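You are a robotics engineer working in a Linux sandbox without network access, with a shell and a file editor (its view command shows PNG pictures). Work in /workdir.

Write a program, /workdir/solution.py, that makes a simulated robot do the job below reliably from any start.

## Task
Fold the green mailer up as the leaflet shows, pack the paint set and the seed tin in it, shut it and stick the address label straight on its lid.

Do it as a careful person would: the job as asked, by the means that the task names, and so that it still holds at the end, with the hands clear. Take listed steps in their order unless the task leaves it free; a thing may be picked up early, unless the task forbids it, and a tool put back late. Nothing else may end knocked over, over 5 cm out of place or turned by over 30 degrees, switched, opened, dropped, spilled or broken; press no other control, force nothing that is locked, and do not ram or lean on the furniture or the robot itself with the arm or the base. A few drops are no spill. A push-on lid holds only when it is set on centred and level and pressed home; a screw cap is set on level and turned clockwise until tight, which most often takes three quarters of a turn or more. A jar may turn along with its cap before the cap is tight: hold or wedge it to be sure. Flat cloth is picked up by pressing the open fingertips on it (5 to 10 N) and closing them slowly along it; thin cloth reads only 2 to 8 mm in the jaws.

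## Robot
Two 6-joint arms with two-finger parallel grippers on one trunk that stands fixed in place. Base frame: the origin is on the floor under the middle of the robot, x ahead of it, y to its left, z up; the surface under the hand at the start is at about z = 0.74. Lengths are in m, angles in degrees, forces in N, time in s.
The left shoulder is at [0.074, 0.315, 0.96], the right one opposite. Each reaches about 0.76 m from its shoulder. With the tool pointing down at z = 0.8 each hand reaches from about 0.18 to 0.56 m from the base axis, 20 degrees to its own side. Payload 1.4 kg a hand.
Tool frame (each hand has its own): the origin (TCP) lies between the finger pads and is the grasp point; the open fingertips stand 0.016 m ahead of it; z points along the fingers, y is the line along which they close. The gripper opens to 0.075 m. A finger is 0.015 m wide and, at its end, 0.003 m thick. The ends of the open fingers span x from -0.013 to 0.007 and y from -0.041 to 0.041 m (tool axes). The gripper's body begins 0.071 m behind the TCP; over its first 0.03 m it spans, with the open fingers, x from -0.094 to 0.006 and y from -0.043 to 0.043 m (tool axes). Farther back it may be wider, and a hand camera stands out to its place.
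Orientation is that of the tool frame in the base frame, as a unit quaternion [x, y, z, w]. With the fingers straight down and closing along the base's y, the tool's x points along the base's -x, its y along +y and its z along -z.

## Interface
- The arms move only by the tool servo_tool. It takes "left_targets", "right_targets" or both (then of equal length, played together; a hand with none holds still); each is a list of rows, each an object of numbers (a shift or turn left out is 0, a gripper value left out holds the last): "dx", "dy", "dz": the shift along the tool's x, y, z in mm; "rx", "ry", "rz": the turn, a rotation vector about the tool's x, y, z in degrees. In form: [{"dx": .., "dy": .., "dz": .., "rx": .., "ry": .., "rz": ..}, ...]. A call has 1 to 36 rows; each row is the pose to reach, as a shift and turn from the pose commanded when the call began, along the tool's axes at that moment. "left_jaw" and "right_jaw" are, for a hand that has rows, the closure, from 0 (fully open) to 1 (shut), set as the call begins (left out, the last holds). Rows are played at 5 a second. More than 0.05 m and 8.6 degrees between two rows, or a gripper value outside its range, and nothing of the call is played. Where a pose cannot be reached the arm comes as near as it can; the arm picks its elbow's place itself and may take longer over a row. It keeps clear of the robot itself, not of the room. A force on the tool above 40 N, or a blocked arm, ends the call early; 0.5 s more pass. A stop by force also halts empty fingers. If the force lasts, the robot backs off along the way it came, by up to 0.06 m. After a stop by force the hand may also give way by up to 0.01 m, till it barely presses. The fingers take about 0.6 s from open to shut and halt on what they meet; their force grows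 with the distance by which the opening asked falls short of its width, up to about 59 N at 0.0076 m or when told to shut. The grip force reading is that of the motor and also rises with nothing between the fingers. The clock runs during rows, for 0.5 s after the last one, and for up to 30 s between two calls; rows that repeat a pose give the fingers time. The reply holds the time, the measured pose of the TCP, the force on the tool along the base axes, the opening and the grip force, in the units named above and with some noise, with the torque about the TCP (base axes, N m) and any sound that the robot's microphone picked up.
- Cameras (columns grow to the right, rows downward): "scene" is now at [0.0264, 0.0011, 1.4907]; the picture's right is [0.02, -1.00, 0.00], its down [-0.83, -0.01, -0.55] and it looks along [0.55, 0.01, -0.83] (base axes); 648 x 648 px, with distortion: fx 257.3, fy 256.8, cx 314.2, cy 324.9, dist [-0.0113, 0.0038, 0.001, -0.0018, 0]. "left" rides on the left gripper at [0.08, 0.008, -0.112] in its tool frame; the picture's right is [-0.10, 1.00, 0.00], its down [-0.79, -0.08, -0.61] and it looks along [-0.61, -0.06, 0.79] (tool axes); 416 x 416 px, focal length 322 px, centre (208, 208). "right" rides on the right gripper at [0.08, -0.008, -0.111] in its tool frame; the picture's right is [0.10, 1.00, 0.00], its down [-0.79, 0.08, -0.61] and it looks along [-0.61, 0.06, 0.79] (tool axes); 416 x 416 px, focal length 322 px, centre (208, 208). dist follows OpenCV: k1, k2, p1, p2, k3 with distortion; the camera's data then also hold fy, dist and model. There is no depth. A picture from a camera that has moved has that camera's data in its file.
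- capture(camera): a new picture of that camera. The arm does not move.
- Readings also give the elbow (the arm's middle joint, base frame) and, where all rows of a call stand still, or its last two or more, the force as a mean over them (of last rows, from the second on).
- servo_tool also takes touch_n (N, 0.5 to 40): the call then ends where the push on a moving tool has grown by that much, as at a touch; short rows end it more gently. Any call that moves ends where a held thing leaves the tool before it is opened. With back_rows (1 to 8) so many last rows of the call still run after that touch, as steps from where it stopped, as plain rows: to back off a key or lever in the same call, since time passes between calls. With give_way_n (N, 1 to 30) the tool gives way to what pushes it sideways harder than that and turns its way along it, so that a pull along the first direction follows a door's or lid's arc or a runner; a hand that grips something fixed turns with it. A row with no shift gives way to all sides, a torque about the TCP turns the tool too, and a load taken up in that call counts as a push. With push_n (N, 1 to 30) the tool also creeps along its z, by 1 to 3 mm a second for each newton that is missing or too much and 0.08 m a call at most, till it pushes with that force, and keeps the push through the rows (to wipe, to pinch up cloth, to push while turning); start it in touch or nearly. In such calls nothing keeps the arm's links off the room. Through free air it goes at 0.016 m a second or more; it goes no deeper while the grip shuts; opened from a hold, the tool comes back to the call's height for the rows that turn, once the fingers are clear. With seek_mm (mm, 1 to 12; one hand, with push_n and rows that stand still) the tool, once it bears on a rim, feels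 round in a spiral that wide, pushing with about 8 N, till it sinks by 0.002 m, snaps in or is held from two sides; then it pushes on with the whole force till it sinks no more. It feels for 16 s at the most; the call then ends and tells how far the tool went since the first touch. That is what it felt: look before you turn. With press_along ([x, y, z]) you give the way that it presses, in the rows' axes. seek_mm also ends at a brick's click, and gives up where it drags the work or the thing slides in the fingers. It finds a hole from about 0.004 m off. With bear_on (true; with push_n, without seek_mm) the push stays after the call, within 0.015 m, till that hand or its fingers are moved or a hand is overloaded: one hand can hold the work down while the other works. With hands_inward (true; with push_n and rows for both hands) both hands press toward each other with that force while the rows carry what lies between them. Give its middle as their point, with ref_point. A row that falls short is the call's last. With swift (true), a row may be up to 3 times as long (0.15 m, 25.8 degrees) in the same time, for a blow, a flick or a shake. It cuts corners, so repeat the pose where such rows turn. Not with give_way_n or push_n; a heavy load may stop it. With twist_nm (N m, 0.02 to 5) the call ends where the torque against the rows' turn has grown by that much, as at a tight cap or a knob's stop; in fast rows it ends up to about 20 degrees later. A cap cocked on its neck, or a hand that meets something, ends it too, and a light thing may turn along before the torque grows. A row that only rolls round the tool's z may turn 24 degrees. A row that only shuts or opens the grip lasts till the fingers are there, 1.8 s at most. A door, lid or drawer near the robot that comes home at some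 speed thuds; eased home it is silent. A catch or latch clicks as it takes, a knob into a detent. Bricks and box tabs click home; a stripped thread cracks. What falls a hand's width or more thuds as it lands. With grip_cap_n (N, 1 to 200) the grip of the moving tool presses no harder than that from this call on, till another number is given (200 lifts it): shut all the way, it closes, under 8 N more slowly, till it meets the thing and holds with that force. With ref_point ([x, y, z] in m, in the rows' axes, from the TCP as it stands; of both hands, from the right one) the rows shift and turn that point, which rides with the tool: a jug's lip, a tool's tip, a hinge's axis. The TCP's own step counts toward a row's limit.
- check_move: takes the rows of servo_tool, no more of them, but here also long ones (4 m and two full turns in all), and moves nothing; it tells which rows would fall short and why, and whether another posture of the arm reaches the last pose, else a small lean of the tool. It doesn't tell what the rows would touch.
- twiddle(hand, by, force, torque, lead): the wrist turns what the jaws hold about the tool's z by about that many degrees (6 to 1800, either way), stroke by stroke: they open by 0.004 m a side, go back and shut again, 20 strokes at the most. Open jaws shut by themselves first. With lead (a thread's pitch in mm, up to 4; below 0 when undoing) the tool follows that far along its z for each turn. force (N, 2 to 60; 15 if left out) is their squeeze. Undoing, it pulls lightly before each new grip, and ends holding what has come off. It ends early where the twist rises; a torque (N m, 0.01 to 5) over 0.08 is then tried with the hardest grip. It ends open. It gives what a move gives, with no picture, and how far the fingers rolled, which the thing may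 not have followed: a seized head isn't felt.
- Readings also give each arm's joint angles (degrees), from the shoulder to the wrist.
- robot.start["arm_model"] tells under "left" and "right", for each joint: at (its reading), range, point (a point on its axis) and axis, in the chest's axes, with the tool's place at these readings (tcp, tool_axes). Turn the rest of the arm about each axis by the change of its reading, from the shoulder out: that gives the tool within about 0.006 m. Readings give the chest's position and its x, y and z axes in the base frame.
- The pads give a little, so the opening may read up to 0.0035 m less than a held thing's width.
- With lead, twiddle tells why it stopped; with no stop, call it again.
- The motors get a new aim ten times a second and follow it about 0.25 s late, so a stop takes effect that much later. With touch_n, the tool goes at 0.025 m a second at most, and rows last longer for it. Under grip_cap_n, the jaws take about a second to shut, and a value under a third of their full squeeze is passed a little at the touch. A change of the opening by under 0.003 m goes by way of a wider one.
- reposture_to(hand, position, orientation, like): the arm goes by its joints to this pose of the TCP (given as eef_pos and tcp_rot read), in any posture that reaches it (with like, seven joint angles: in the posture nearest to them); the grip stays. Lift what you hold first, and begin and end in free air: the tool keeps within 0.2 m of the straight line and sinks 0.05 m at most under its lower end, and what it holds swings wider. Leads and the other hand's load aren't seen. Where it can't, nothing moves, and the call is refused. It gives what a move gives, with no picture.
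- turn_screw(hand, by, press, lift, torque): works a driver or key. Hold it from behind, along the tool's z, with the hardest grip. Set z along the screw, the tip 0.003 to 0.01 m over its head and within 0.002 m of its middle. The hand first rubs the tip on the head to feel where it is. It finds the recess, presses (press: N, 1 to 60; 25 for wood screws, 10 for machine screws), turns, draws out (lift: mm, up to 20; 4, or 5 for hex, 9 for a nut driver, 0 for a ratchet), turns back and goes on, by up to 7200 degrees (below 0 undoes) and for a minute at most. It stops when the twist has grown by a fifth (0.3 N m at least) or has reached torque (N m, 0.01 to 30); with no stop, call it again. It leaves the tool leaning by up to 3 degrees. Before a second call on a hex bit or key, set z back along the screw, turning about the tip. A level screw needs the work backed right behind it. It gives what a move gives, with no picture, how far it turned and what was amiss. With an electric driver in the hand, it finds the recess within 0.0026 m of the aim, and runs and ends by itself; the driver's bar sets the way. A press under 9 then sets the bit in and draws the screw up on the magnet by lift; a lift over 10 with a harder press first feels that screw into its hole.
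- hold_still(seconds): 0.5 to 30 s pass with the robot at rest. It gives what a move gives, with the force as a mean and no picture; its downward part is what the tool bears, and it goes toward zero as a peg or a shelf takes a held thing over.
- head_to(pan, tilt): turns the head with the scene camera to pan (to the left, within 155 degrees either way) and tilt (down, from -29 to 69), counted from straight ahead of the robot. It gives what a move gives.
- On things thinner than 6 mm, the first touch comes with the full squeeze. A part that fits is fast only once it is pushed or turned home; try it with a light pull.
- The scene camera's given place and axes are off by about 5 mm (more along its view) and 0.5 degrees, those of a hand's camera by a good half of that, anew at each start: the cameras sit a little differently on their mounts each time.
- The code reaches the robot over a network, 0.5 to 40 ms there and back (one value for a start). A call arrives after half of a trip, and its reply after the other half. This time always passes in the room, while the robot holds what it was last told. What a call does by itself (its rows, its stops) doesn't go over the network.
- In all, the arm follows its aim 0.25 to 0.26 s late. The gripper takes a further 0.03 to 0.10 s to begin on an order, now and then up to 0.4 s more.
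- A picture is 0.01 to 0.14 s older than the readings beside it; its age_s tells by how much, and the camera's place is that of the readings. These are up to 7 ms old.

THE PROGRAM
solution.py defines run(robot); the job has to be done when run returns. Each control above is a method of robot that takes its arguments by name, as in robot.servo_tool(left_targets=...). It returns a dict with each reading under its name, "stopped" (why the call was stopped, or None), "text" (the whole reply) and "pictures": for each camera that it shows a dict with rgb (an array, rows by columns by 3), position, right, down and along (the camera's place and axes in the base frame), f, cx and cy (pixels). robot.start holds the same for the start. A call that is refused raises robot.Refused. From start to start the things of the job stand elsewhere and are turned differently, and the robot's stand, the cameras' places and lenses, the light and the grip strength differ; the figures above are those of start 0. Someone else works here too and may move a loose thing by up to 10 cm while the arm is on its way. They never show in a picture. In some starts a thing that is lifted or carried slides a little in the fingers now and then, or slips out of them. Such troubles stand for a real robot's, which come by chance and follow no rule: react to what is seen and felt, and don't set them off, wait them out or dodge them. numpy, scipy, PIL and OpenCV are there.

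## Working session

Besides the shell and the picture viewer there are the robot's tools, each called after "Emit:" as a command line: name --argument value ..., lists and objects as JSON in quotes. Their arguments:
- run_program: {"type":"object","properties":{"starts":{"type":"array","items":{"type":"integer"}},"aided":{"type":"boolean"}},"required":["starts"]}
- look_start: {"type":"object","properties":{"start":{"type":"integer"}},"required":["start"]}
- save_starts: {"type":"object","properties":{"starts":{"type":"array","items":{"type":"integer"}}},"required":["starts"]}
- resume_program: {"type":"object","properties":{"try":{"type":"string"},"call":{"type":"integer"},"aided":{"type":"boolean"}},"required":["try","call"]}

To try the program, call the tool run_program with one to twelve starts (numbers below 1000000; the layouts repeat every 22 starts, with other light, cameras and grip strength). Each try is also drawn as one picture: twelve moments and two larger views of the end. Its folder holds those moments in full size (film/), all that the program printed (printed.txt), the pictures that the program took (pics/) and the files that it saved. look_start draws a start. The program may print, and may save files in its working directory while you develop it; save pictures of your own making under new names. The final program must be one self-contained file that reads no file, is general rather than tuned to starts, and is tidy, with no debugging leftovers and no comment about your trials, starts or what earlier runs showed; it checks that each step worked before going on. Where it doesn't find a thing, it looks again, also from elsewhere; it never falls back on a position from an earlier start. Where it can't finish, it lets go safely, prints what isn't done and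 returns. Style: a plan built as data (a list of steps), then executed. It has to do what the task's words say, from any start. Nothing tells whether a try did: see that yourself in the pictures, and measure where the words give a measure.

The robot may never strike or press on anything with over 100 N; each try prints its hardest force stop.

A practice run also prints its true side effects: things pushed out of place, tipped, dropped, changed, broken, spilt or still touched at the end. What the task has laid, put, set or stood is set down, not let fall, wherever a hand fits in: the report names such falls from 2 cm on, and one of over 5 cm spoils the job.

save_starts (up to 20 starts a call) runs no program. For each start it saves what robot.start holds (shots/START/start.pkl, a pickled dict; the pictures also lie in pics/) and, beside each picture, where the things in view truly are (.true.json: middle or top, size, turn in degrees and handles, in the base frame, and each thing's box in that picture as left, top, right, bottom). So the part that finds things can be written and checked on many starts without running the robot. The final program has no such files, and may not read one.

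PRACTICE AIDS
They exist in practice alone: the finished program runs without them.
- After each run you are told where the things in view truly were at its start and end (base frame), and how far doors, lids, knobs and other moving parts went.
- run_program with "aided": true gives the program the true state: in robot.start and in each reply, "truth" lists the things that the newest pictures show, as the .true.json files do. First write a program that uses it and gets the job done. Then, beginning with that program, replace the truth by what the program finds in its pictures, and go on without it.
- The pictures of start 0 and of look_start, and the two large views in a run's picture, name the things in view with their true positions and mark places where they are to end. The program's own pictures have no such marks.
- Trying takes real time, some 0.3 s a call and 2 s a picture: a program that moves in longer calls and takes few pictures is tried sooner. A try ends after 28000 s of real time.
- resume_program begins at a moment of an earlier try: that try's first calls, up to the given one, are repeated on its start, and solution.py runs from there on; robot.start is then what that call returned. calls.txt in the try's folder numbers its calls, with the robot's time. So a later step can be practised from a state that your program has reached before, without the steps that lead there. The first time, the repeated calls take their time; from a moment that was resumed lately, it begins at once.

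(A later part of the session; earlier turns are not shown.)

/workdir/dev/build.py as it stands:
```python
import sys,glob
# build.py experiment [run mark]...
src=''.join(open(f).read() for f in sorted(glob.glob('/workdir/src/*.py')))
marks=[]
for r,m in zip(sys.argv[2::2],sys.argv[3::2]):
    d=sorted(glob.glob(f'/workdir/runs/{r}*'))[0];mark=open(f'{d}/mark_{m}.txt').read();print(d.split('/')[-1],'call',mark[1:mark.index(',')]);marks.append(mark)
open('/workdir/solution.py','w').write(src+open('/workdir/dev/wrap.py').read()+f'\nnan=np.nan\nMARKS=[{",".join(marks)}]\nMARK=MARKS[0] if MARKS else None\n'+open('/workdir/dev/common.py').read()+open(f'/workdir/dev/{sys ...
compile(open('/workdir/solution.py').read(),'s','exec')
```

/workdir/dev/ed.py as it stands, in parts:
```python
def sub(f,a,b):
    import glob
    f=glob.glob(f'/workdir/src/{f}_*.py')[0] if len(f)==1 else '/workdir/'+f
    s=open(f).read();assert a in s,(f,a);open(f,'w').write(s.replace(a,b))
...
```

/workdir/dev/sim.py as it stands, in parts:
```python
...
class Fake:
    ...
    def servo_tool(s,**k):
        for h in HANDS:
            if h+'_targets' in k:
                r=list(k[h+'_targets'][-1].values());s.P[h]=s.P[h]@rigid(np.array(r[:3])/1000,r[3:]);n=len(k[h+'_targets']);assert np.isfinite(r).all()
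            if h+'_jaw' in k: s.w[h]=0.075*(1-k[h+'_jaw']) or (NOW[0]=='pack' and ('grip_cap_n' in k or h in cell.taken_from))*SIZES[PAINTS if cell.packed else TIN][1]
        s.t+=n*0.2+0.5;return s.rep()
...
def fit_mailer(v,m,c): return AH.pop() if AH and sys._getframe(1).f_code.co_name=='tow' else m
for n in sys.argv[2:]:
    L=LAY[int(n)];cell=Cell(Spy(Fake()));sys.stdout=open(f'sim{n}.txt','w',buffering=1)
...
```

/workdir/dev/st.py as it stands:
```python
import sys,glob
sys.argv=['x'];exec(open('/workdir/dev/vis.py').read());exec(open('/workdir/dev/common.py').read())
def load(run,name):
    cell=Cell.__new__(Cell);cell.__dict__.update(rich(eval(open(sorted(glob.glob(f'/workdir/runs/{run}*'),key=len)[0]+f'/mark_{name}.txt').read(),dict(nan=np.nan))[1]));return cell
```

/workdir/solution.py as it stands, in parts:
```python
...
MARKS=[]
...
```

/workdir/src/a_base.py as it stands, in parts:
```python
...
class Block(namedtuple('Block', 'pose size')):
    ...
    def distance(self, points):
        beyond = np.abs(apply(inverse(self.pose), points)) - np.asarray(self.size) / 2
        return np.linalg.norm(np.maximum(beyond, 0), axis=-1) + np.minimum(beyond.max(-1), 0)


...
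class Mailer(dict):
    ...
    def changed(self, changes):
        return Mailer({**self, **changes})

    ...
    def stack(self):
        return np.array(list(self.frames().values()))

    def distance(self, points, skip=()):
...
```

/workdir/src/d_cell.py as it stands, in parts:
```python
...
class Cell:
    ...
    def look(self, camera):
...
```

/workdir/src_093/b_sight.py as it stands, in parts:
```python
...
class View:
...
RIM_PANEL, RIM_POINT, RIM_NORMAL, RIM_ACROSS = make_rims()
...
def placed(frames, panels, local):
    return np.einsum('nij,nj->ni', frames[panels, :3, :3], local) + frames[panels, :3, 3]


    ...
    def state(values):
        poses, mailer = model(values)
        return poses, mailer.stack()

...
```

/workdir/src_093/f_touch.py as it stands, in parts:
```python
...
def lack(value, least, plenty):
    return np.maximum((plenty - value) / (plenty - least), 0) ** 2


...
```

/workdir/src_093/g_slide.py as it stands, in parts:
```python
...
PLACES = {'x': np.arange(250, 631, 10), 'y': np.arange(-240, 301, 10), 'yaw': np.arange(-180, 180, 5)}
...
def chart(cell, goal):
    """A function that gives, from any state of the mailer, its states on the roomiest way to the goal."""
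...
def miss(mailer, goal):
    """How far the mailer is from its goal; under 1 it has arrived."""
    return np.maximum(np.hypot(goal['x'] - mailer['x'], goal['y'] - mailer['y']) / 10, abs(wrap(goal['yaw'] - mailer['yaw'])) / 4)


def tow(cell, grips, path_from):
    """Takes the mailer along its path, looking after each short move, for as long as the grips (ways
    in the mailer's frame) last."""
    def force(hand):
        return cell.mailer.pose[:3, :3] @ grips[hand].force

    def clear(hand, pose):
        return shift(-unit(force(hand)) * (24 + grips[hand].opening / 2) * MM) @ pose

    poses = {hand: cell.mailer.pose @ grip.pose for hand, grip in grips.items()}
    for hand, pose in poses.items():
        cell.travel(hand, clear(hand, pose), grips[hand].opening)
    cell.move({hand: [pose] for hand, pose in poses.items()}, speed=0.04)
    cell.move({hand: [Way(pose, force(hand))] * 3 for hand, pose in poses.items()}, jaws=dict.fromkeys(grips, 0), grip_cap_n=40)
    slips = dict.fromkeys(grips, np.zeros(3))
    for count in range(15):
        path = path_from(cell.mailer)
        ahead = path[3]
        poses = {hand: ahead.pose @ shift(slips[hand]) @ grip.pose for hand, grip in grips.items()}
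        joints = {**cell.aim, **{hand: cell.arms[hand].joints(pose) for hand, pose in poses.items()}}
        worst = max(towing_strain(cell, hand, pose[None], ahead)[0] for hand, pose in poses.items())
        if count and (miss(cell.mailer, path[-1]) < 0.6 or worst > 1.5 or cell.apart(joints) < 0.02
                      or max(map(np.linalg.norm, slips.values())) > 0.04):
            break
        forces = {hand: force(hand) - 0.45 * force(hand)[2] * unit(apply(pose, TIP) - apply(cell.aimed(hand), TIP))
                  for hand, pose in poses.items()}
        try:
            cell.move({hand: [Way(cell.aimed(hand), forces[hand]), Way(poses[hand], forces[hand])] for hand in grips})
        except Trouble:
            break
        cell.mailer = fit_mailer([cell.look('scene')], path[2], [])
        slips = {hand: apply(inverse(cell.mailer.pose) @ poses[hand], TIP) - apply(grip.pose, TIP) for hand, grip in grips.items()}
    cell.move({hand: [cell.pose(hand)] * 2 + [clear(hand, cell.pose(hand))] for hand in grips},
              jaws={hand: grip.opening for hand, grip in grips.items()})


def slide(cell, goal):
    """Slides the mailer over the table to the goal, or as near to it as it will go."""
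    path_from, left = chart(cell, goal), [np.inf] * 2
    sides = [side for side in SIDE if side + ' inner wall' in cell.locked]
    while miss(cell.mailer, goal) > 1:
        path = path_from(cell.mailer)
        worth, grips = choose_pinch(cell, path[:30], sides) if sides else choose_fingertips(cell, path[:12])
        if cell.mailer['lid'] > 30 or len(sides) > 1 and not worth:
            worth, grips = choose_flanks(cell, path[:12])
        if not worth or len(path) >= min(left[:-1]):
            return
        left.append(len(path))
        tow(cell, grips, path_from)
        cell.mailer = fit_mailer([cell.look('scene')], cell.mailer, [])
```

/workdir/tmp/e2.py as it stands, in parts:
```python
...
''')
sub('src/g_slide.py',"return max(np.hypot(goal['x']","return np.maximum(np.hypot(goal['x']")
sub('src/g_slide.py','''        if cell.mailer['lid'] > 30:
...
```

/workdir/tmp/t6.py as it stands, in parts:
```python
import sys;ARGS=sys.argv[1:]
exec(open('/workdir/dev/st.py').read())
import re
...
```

```bash
cd /workdir && cat > /tmp/e.py <<'E'
exec(open('/workdir/dev/ed.py').read())
f='src/g_slide.py'
sub(f,'''def tow(cell, grips, path_from):
    """Takes the mailer along its path, looking after each short move, for as long as the grips (ways
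    in the mailer's frame) last."""''','''def sidestep(cell, start, ahead):
    """Four states on that part of a move which comes nearest to its end without grazing anything."""
    def cost(states):
        points = np.array([placed(state.stack(), RIM_PANEL, RIM_POINT) for state in states])
        room = min(block.distance(points).min() for block in cell.blocks.values())
        return lack(room, 0.003, 0.008) + 2 * miss(states[-1], ahead) / (miss(start, ahead) + 0.1)

    return min(([start.changed({key: start[key] + share * (ahead[key] - start[key]) for key in keys})
                 for share in (0.25, 0.5, 0.75, 1)] for count in (2, 1) for keys in combinations(PLACES, count)), key=cost)


def tow(cell, grips, path_from, caught):
    """Takes the mailer along its path, looking after each short move, for as long as the grips (ways
    in the mailer's frame) last. Where it has `caught` on something, it begins with a sidestep."""''')
sub(f,"""        ahead = path[3]
""","""        halfway, ahead = sidestep(cell, path[0], path[3])[1::2] if caught and not count else path[2:4]
""")
sub(f,"[cell.look('scene')], path[2], [])","[cell.look('scene')], halfway, [])")
sub(f,"""        left.append(len(path))
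        tow(cell, grips, path_from)
""","""        tow(cell, grips, path_from, len(path) >= left[-1])
        left.append(len(path))
""")
sub('a',"from functools import partial\n","from functools import partial\nfrom itertools import combinations\n")
E
python3 /tmp/e.py; head -32 src/a_base.py; (OMP_NUM_THREADS=1 timeout 420 python3 dev/sim.py all 5 > /dev/null 2>&1 &) ; sed -n '27,200p' dev/common.py; python3 - <<'E'
exec(open('/workdir/dev/st.py').read())
for n,goal in ((780,(390,0,-105)),(932,(390,0,-105)),(1010,(390,10,-105))):
    cell=load('093_start27',n);path=chart(cell,cell.mailer.changed(dict(zip(PLACES,goal))))(cell.mailer)
    f=lambda m:[round(m[k]) for k in PLACES]
    print([f(m) for m in path],f(sidestep(cell,path[0],path[3])[-1]))
E
grep -v '^[0-9]' tmp/sim0.txt | tail -32 | cut -c1-150
```

```text
"""Folds the green mailer, packs the paint set and the seed tin, shuts the lid and labels it.

Lengths are in m and poses are 4 x 4 matrices in the base frame, unless a name or a comment says
otherwise. Places on the mailer are in mm: x to its right, y towards its lid, z up from the table.
"""
import re
from collections import Counter, namedtuple
from contextlib import suppress
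from copy import copy
from functools import cached_property, partial

import cv2
import numpy as np
from scipy.ndimage import grey_erosion, map_coordinates, uniform_filter1d
from scipy.spatial.transform import Rotation

TABLE = 0.74
HANDS = ('left', 'right')
OTHER = {'left': 'right', 'right': 'left'}
SIDE = {'left': -1, 'right': 1}          # along the mailer's x
MM = 0.001
UP = np.array([0, 0, 1.0])
RANDOM = np.random.default_rng(0)


class Trouble(Exception):
    """A step did not go as planned."""


def perform(action):
    """An action is a generator: it plans and yields the plan's strain; only when resumed does it move."""
    for _ in action:
== 0s #0 locate left seed tin 
== 3s #3 pack left seed tin 
  strain 0.6 
== 44s #32 locate left paint set 
== 53s #36 pack left paint set 
  strain 0.7 
== 98s #70 fold_wing left 
  strain 0.9 
== 157s #115 fold_wing right 
  strain 0.6 
== 218s #158 fold_flap left 
  strain 0.4 
== 280s #187 lower_lid left 
  strain 0.3 
== 320s #214 curl_flap left 
  strain 0.4 
== 353s #254 tuck_flap left 
  strain 1.1 
== 384s #294 square_walls left 
  strain 0.1 
== 412s #320 press_lid left 
== 457s #339 locate_label right 
Traceback (most recent call last):
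  File "/tmp/e.py", line 28, in <module>
    sub('a',"from functools import partial\n","from functools import partial\nfrom itertools import combinations\n")
    ~~~^^^^^^^^^^^^^^^^^^^^^^^^^^^^^^^^^^^^^^^^^^^^^^^^^^^^^^^^^^^^^^^^^^^^^^^^^^^^^^^^^^^^^^^^^^^^^^^^^^^^^^^^^^^^^
  File "<string>", line 4, in sub
AssertionError: ('/workdir/src/a_base.py', 'from functools import partial\n')
Traceback (most recent call last):
  File "<stdin>", line 5, in <module>
  File "<string>", line 1605, in sidestep
  File "<string>", line 1606, in <genexpr>
NameError: name 'combinations' is not defined
```

```bash
cd /workdir && pkill -f "sim.py all 5"; sed -i 's/^from functools import cached_property, partial$/&\nfrom itertools import combinations/' src/a_base.py; (OMP_NUM_THREADS=1 timeout 420 python3 dev/sim.py all 5 > /dev/null 2>&1 &) ; sed -n '/^def peek/,$p' dev/wrap.py; python3 - <<'E'
exec(open('/workdir/dev/st.py').read())
for n,goal in ((780,(390,0,-105)),(932,(390,0,-105)),(1010,(390,10,-105))):
    cell=load('093_start27',n);path=chart(cell,cell.mailer.changed(dict(zip(PLACES,goal))))(cell.mailer)
    f=lambda m:[round(m[k]) for k in PLACES]
    print([f(m) for m in path],f(sidestep(cell,path[0],path[3])[-1]))
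E
grep -v '^[0-9]' tmp/sim0.txt | tail -8 | cut -c1-150
```

```text
def peek(cell,tag,*hands,cams=('scene',),keep=False):
    F=[]
    for c in cams:
        cell.look(c);F+=cell.robot.fresh;cell.robot.fresh=F
        if cell.robot.truth: cell.seen=true_mailer(cell)
        if keep and cell.robot.truth: cell.mailer=cell.seen
    show(cell,tag,*hands)
def att(cell,pose):
    R=inverse(cell.mailer.pose)[:3,:3]@pose[:3,:3];z=-R[:,2]
    return f"[lean{np.degrees(np.arccos(min(1,z[2]))):.0f}@{np.degrees(np.arctan2(z[1],z[0])):.0f} cam@{np.degrees(np.arctan2(R[1,0],R[0,0])):.0f}]"
def told(cell,tag,plan):
    ways,hold,c=plan;A=[att(cell,w.pose) for w in ways]
    print(tag,f'strain {c:.2f} hold',att(cell,hold.pose),(apply(inverse(cell.mailer.pose)@hold.pose,TIP)/MM).round()[:2],'push',*[a for i,a in enumerate(A) if i==0 or a!=A[i-1]]);return ways,hold
def terms(cell,hand,way,mailer,others):
    arm,o=cell.arms[hand],cell.arms[OTHER[hand]];q=arm.joints(way.pose);led=q+arm.lead(q,way.force)
    s=np.minimum(q-arm.LOW,arm.HIGH-q);c,r=arm.balls(np.nan_to_num(q),0);add=np.r_[np.repeat([0.1,0.016,0.011,0.005],2),np.zeros(len(r)-8)]
    G={'table':c[:,2]-TABLE+add-r,**{k:b.distance(c)-r for k,b in cell.blocks.items()},**{SH.get(n,n):mailer.distance(c,[p for p in PANELS if p!=n])+add-r for n in PANELS}}
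    k=min(G,key=lambda k:G[k].min())
    ap=min([min(cell.apart({hand:q,OTHER[hand]:o.joints(w.pose)},dict(left=0,right=0)),cell.apart({hand:led,OTHER[hand]:o.joints(w.pose)+o.lead(o.joints(w.pose),w.force)},dict(left=0,right=0))) for w in others]+[1])
    return f"{att(cell,way.pose)} J{s.argmin()+1}:{s.min():.0f} {k}#{G[k].argmin()}:{G[k].min()/MM:.0f} ap{ap/MM:.0f} sag{np.linalg.norm((arm.read_pose(led)-arm.read_pose(q))[:3,3])/MM:.0f}"
_pp=plan_pair
def plan_pair(cell,hand,touches,*a,**k):
    ways,hold,c=_pp(cell,hand,touches,*a,**k)
    C=[strain(cell,hand,w.pose[None],w.force,[t.mailer],[hold])[0] for w,t in zip(ways,touches)]
    for i in sorted(np.argsort(C)[-2:]):
        if C[i]>0.6: print(f'   way{i} {C[i]:.1f}',terms(cell,hand,ways[i],touches[i].mailer,[hold]))
    C=[strain(cell,OTHER[hand],hold.pose[None],hold.force,[t.mailer],ways)[0] for t in touches[k.get('held',slice(None))]];i=np.argmax(C)
    if C[i]>0.6: print(f'   hold{i} {C[i]:.1f}',terms(cell,OTHER[hand],hold,touches[i].mailer,ways))
    told(cell,sys._getframe(2).f_code.co_name,(ways,hold,c))
    return ways,hold,c
def told(cell,tag,plan):
    ways,hold,c=plan;A=[att(cell,ways[i].pose) for i in np.linspace(0,len(ways)-1,4).astype(int)]
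    print(tag,f'strain {c:.2f} hold',att(cell,hold.pose),(apply(inverse(cell.mailer.pose)@hold.pose,TIP)/MM).round()[:2],'push',*[a for i,a in enumerate(A) if i==0 or a!=A[i-1]]);return ways,hold

DETAIL=[];WAITS=[]
_move=Cell.move
def move_(s,ways,*a,**k):
    _move(s,ways,*a,**k);who=sys._getframe(1).f_code.co_name;up=sys._getframe(2).f_code.co_name
    if any(d in (who,up,NOW[0]) for d in DETAIL): peek(s,' .'+who,*ways,cams=list(ways))
    else: s.robot.fresh=[];show(s,' .'+who,*ways)
Cell.move=move_
_wait=Cell.wait
def wait_(s,t):
    _wait(s,t)
    if t>1 and s.mailer: peek(s,' .wait',*HANDS,cams=['scene',*HANDS] if NOW[0] in DETAIL+WAITS else [NOW[1]])
Cell.wait=wait_
NOW=['','scene']
_observe=observe
def observe(cell,views=None,hidden=()):
    L=_observe(cell,views,hidden);T={};m=cell.mailer
    if cell is not NOW[2]: NOW[3:]=[L,m];return L
    for p in cell.robot.pics[-3:]:
        p['watch']=f'{NOW[0]}{cell.robot.n}'
        T.update({n:v for n,v in p['true'].items() if n in('x','y','yaw') and 'green mailer' in p['fresh'] or 'green mailer '+n in p['fresh']})
    TT[:]=[T];tell(m,*([f'doubt{NOW[3]-L:.0f}'] if len(NOW)>3 and NOW[3]-L>25 else []));return L
TT=[{}]
def tell(m,*x):
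    T=TT[0];c=[n for n in ('x','y','yaw',*SH) if abs(m[n]-SEEN[n])>3];SEEN.update({n:m[n] for n in c})
    print('  seen',*[f'{SH.get(n,n)}={m[n]:.0f}' for n in c],'|',*[f'{SH.get(n,n)}{m[n]-T[n]:+.0f}' for n in T if abs(wrap(m[n]-T[n]))>5],*x)
SEEN=Mailer()
_choose=choose_place
def choose_place(cell,step,c):
    t=time.process_time();out=sys.stdout;sys.stdout=open('/dev/null','w')
    try: p=_choose(cell,step,c)
    finally: sys.stdout=out
    print(f'  strain {c:.1f}',*([] if p is cell.mailer else ['-> slide',*[round(p[k]) for k in PLACES]]),f'({time.process_time()-t:.0f}s)'*(time.process_time()-t>1));return p
choose_place_=choose_place
_attempt=Foreman.attempt
def attempt_(s,step):
    c=s.cell;NOW[:]=step.action.__name__,(step.args[0] if step.args else 'scene'),c
    c.boss=[s.tried,s.finished,TOP[0]];name=f'{c.robot.n}'
    open(f'mark_{name}.txt','w').write(repr((c.robot.n,plain({k:v for k,v in c.__dict__.items() if k not in('robot','reply')}))))
    print(f'== {c.robot.t:.0f}s #{name}',NOW[0],*step.args,'RETRY'*(step.what in s.tried))
    _attempt(s,step)
    if len(NOW)>3 and c.mailer is NOW[4]: tell(c.mailer)
    if step.action is survey and c.mailer and 'green mailer' in c.robot.truth:
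        t=c.robot.truth['green mailer'];m=c.mailer;c.gauge=(m['x']-t['centre'][0]*1000,m['y']-t['centre'][1]*1000,0);print('  gauge',np.round(c.gauge),'edge',round(c.table_edge,3),list(c.blocks))
    if step.action is calibrate: print('  .',c.arms[step.args[0]].error.round(1))
    if not s.holds(step): print('  FAILED')
Foreman.attempt=attempt_
TOP=['']
_let_go=let_go
def let_go(cell):
    if sys.exc_info()[2]: print('  at',sys.exc_info()[0].__name__,*[f.name for f in traceback.extract_tb(sys.exc_info()[2])][2:])
    _let_go(cell)
def work(cell,stop=None):
    f=Foreman(cell,make_plan());names=list(f.steps)
    if hasattr(cell,'boss'): f.tried,f.finished,first=cell.boss;names=names[names.index(first):]
    for n in names:
        TOP[0]=n
        if not f.ensure(f.steps[n]):
            print('GAVE UP',n)
            if f.steps[n].vital: break
        if stop and stop in n: return
    else: print('ALL DONE',round(cell.robot.t),'cpu',round(time.process_time()))
    let_go(cell);watch(cell);cell.park()
_tow=tow
def tow(cell,grips,path_from):
    n=cell.robot.n;a=Mailer(cell.mailer)
    _tow(cell,grips,path_from);m=cell.mailer;t=true_mailer(cell)
    print('  tow',*[(apply(g.pose,TIP)/MM).round().astype(int)[:2].tolist() for g in grips.values()],f'{(cell.robot.n-n-10)//3}x ->',*[round(m[k]) for k in PLACES],*[f'({k}{wrap(m[k]-t[k]):+.0f})' for k in PLACES if abs(wrap(m[k]-t[k]))>4])
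[[397, 35, -94], [395, 33, -96], [389, 28, -100], [383, 20, -103], [383, 10, -105], [387, 3, -105], [390, 0, -105]] [383, 35, -103]
[[399, 35, -95], [396, 37, -97], [390, 35, -100], [383, 30, -103], [380, 20, -105], [383, 10, -105], [387, 3, -105], [390, 0, -105]] [383, 35, -103]
[[399, 35, -95], [396, 37, -97], [390, 35, -100], [383, 30, -103], [383, 20, -105], [387, 13, -105], [390, 10, -105]] [383, 35, -103]
== 384s #294 square_walls left 
  strain 0.1 
== 412s #320 press_lid left 
== 457s #339 locate_label right 
== 462s #341 stick_label right 
  strain 0.6 
== 514s #375 press_label 
  strain 0.0 
```

```bash
cd /workdir && pkill -f "sim.py all 5"; sed -i 's/^def tow(cell,grips,path_from):/def tow(cell,grips,path_from,caught):/; s/_tow(cell,grips,path_from);/_tow(cell,grips,path_from,caught);/; s/print(.  tow.,\*\[(apply/print("  tow"+" CAUGHT"*caught,*[(apply/' dev/wrap.py && sed -i "s/if t>1 and s.mailer: peek(s,' .wait',\*HANDS,cams=\['scene',\*HANDS\] if NOW\[0\] in DETAIL+WAITS else \[NOW\[1\]\])/if t>1 and s.mailer: peek(s,' .wait',*HANDS,cams=['scene',*HANDS] if NOW[0] in DETAIL+WAITS else [])/" dev/wrap.py && printf 'def main(cell):\n    work(cell)\n' > dev/light.py && sed 's/^for n in sys.argv\[2:\]:/_b=berthed;BB=[]\ndef berthed(cell,name):\n    BB.append(name);return BB.count(name)>2\n&/; s/NOW\[0\]==.pack. and/NOW[0] in ("pack","settle") and/; s/PAINTS if cell.packed else TIN/PAINTS if len(cell.packed)>(NOW[0]=="settle") else TIN/' dev/sim.py > dev/sim2.py; (OMP_NUM_THREADS=1 timeout 300 python3 dev/sim2.py late 11 > /dev/null 2>&1 &) ; OMP_NUM_THREADS=1 timeout 100 python3 dev/sim.py 'lid wing up' 5; sleep 20; grep -v '^[0-9]' tmp/sim5.txt | cut -c1-150; grep -v '^[0-9]' tmp/sim0.txt | tail -2;  cat tmp/sim11.txt | cut -c1-100 | head -50
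```

```text
== 0s #0 survey 
== 0s #0 calibrate left 
  . [0. 0. 0. 0. 0. 0. 0. 0. 0. 0. 0. 0. 0. 0. 0. 0. 0. 0. 0. 0. 0.]
== 0s #0 calibrate right 
  . [0. 0. 0. 0. 0. 0. 0. 0. 0. 0. 0. 0. 0. 0. 0. 0. 0. 0. 0. 0. 0.]
== 0s #0 prise_wing left 
  strain 4.9 -> slide 340 0 -90 
  tow [191, 1] [-36, 255] 6x -> 470 110 165
  tow [-50, -88] [35, 255] 3x -> 467 100 -155
  tow [-189, -1] [190, 0] 4x -> 340 0 -90
  strain 0.0 
ALL DONE 583 cpu 52
== 0s #0 locate left seed tin 
== 3s #3 pack left seed tin 
  strain 0.6 
== 47s #36 settle left seed tin 
  strain 1.0 
== 74s #56 locate left paint set 
== 83s #60 draw_nearer left paint set 
== 108s #70 pack left paint set 
  strain 0.8 
== 160s #104 settle left paint set 
  strain 0.8 
== 187s #124 fold_wing left 
  strain 0.8 
== 249s #169 fold_wing right 
```

```bash
cd /workdir && python3 dev/build.py light && python3 -m py_compile solution.py && tail -5 solution.py && grep -c "MARKS" solution.py && grep -n "^MARKS" solution.py | cut -c1-80; rm -rf src_094; cp -r src src_094; sleep 45; grep -v '^[0-9]' tmp/sim11.txt | tail -8; pkill -f sim2.py
```

```text
    if name not in cell.robot.truth: return cell.blocks[name]
    t=cell.robot.truth[name];g=cell.gauge
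    return Block(shift(np.array(t['centre'])+(g[0]*MM,g[1]*MM,0))@turn('z',t['yaw']),tuple(t['size']))
def main(cell):
    work(cell)
6
2502:MARKS=[]
  strain 0.1 
== 506s #380 press_lid left 
== 551s #399 locate_label right 
== 557s #403 stick_label right 
  strain 0.8 
== 613s #439 press_label 
  strain 0.0 
ALL DONE 686 cpu 58
```

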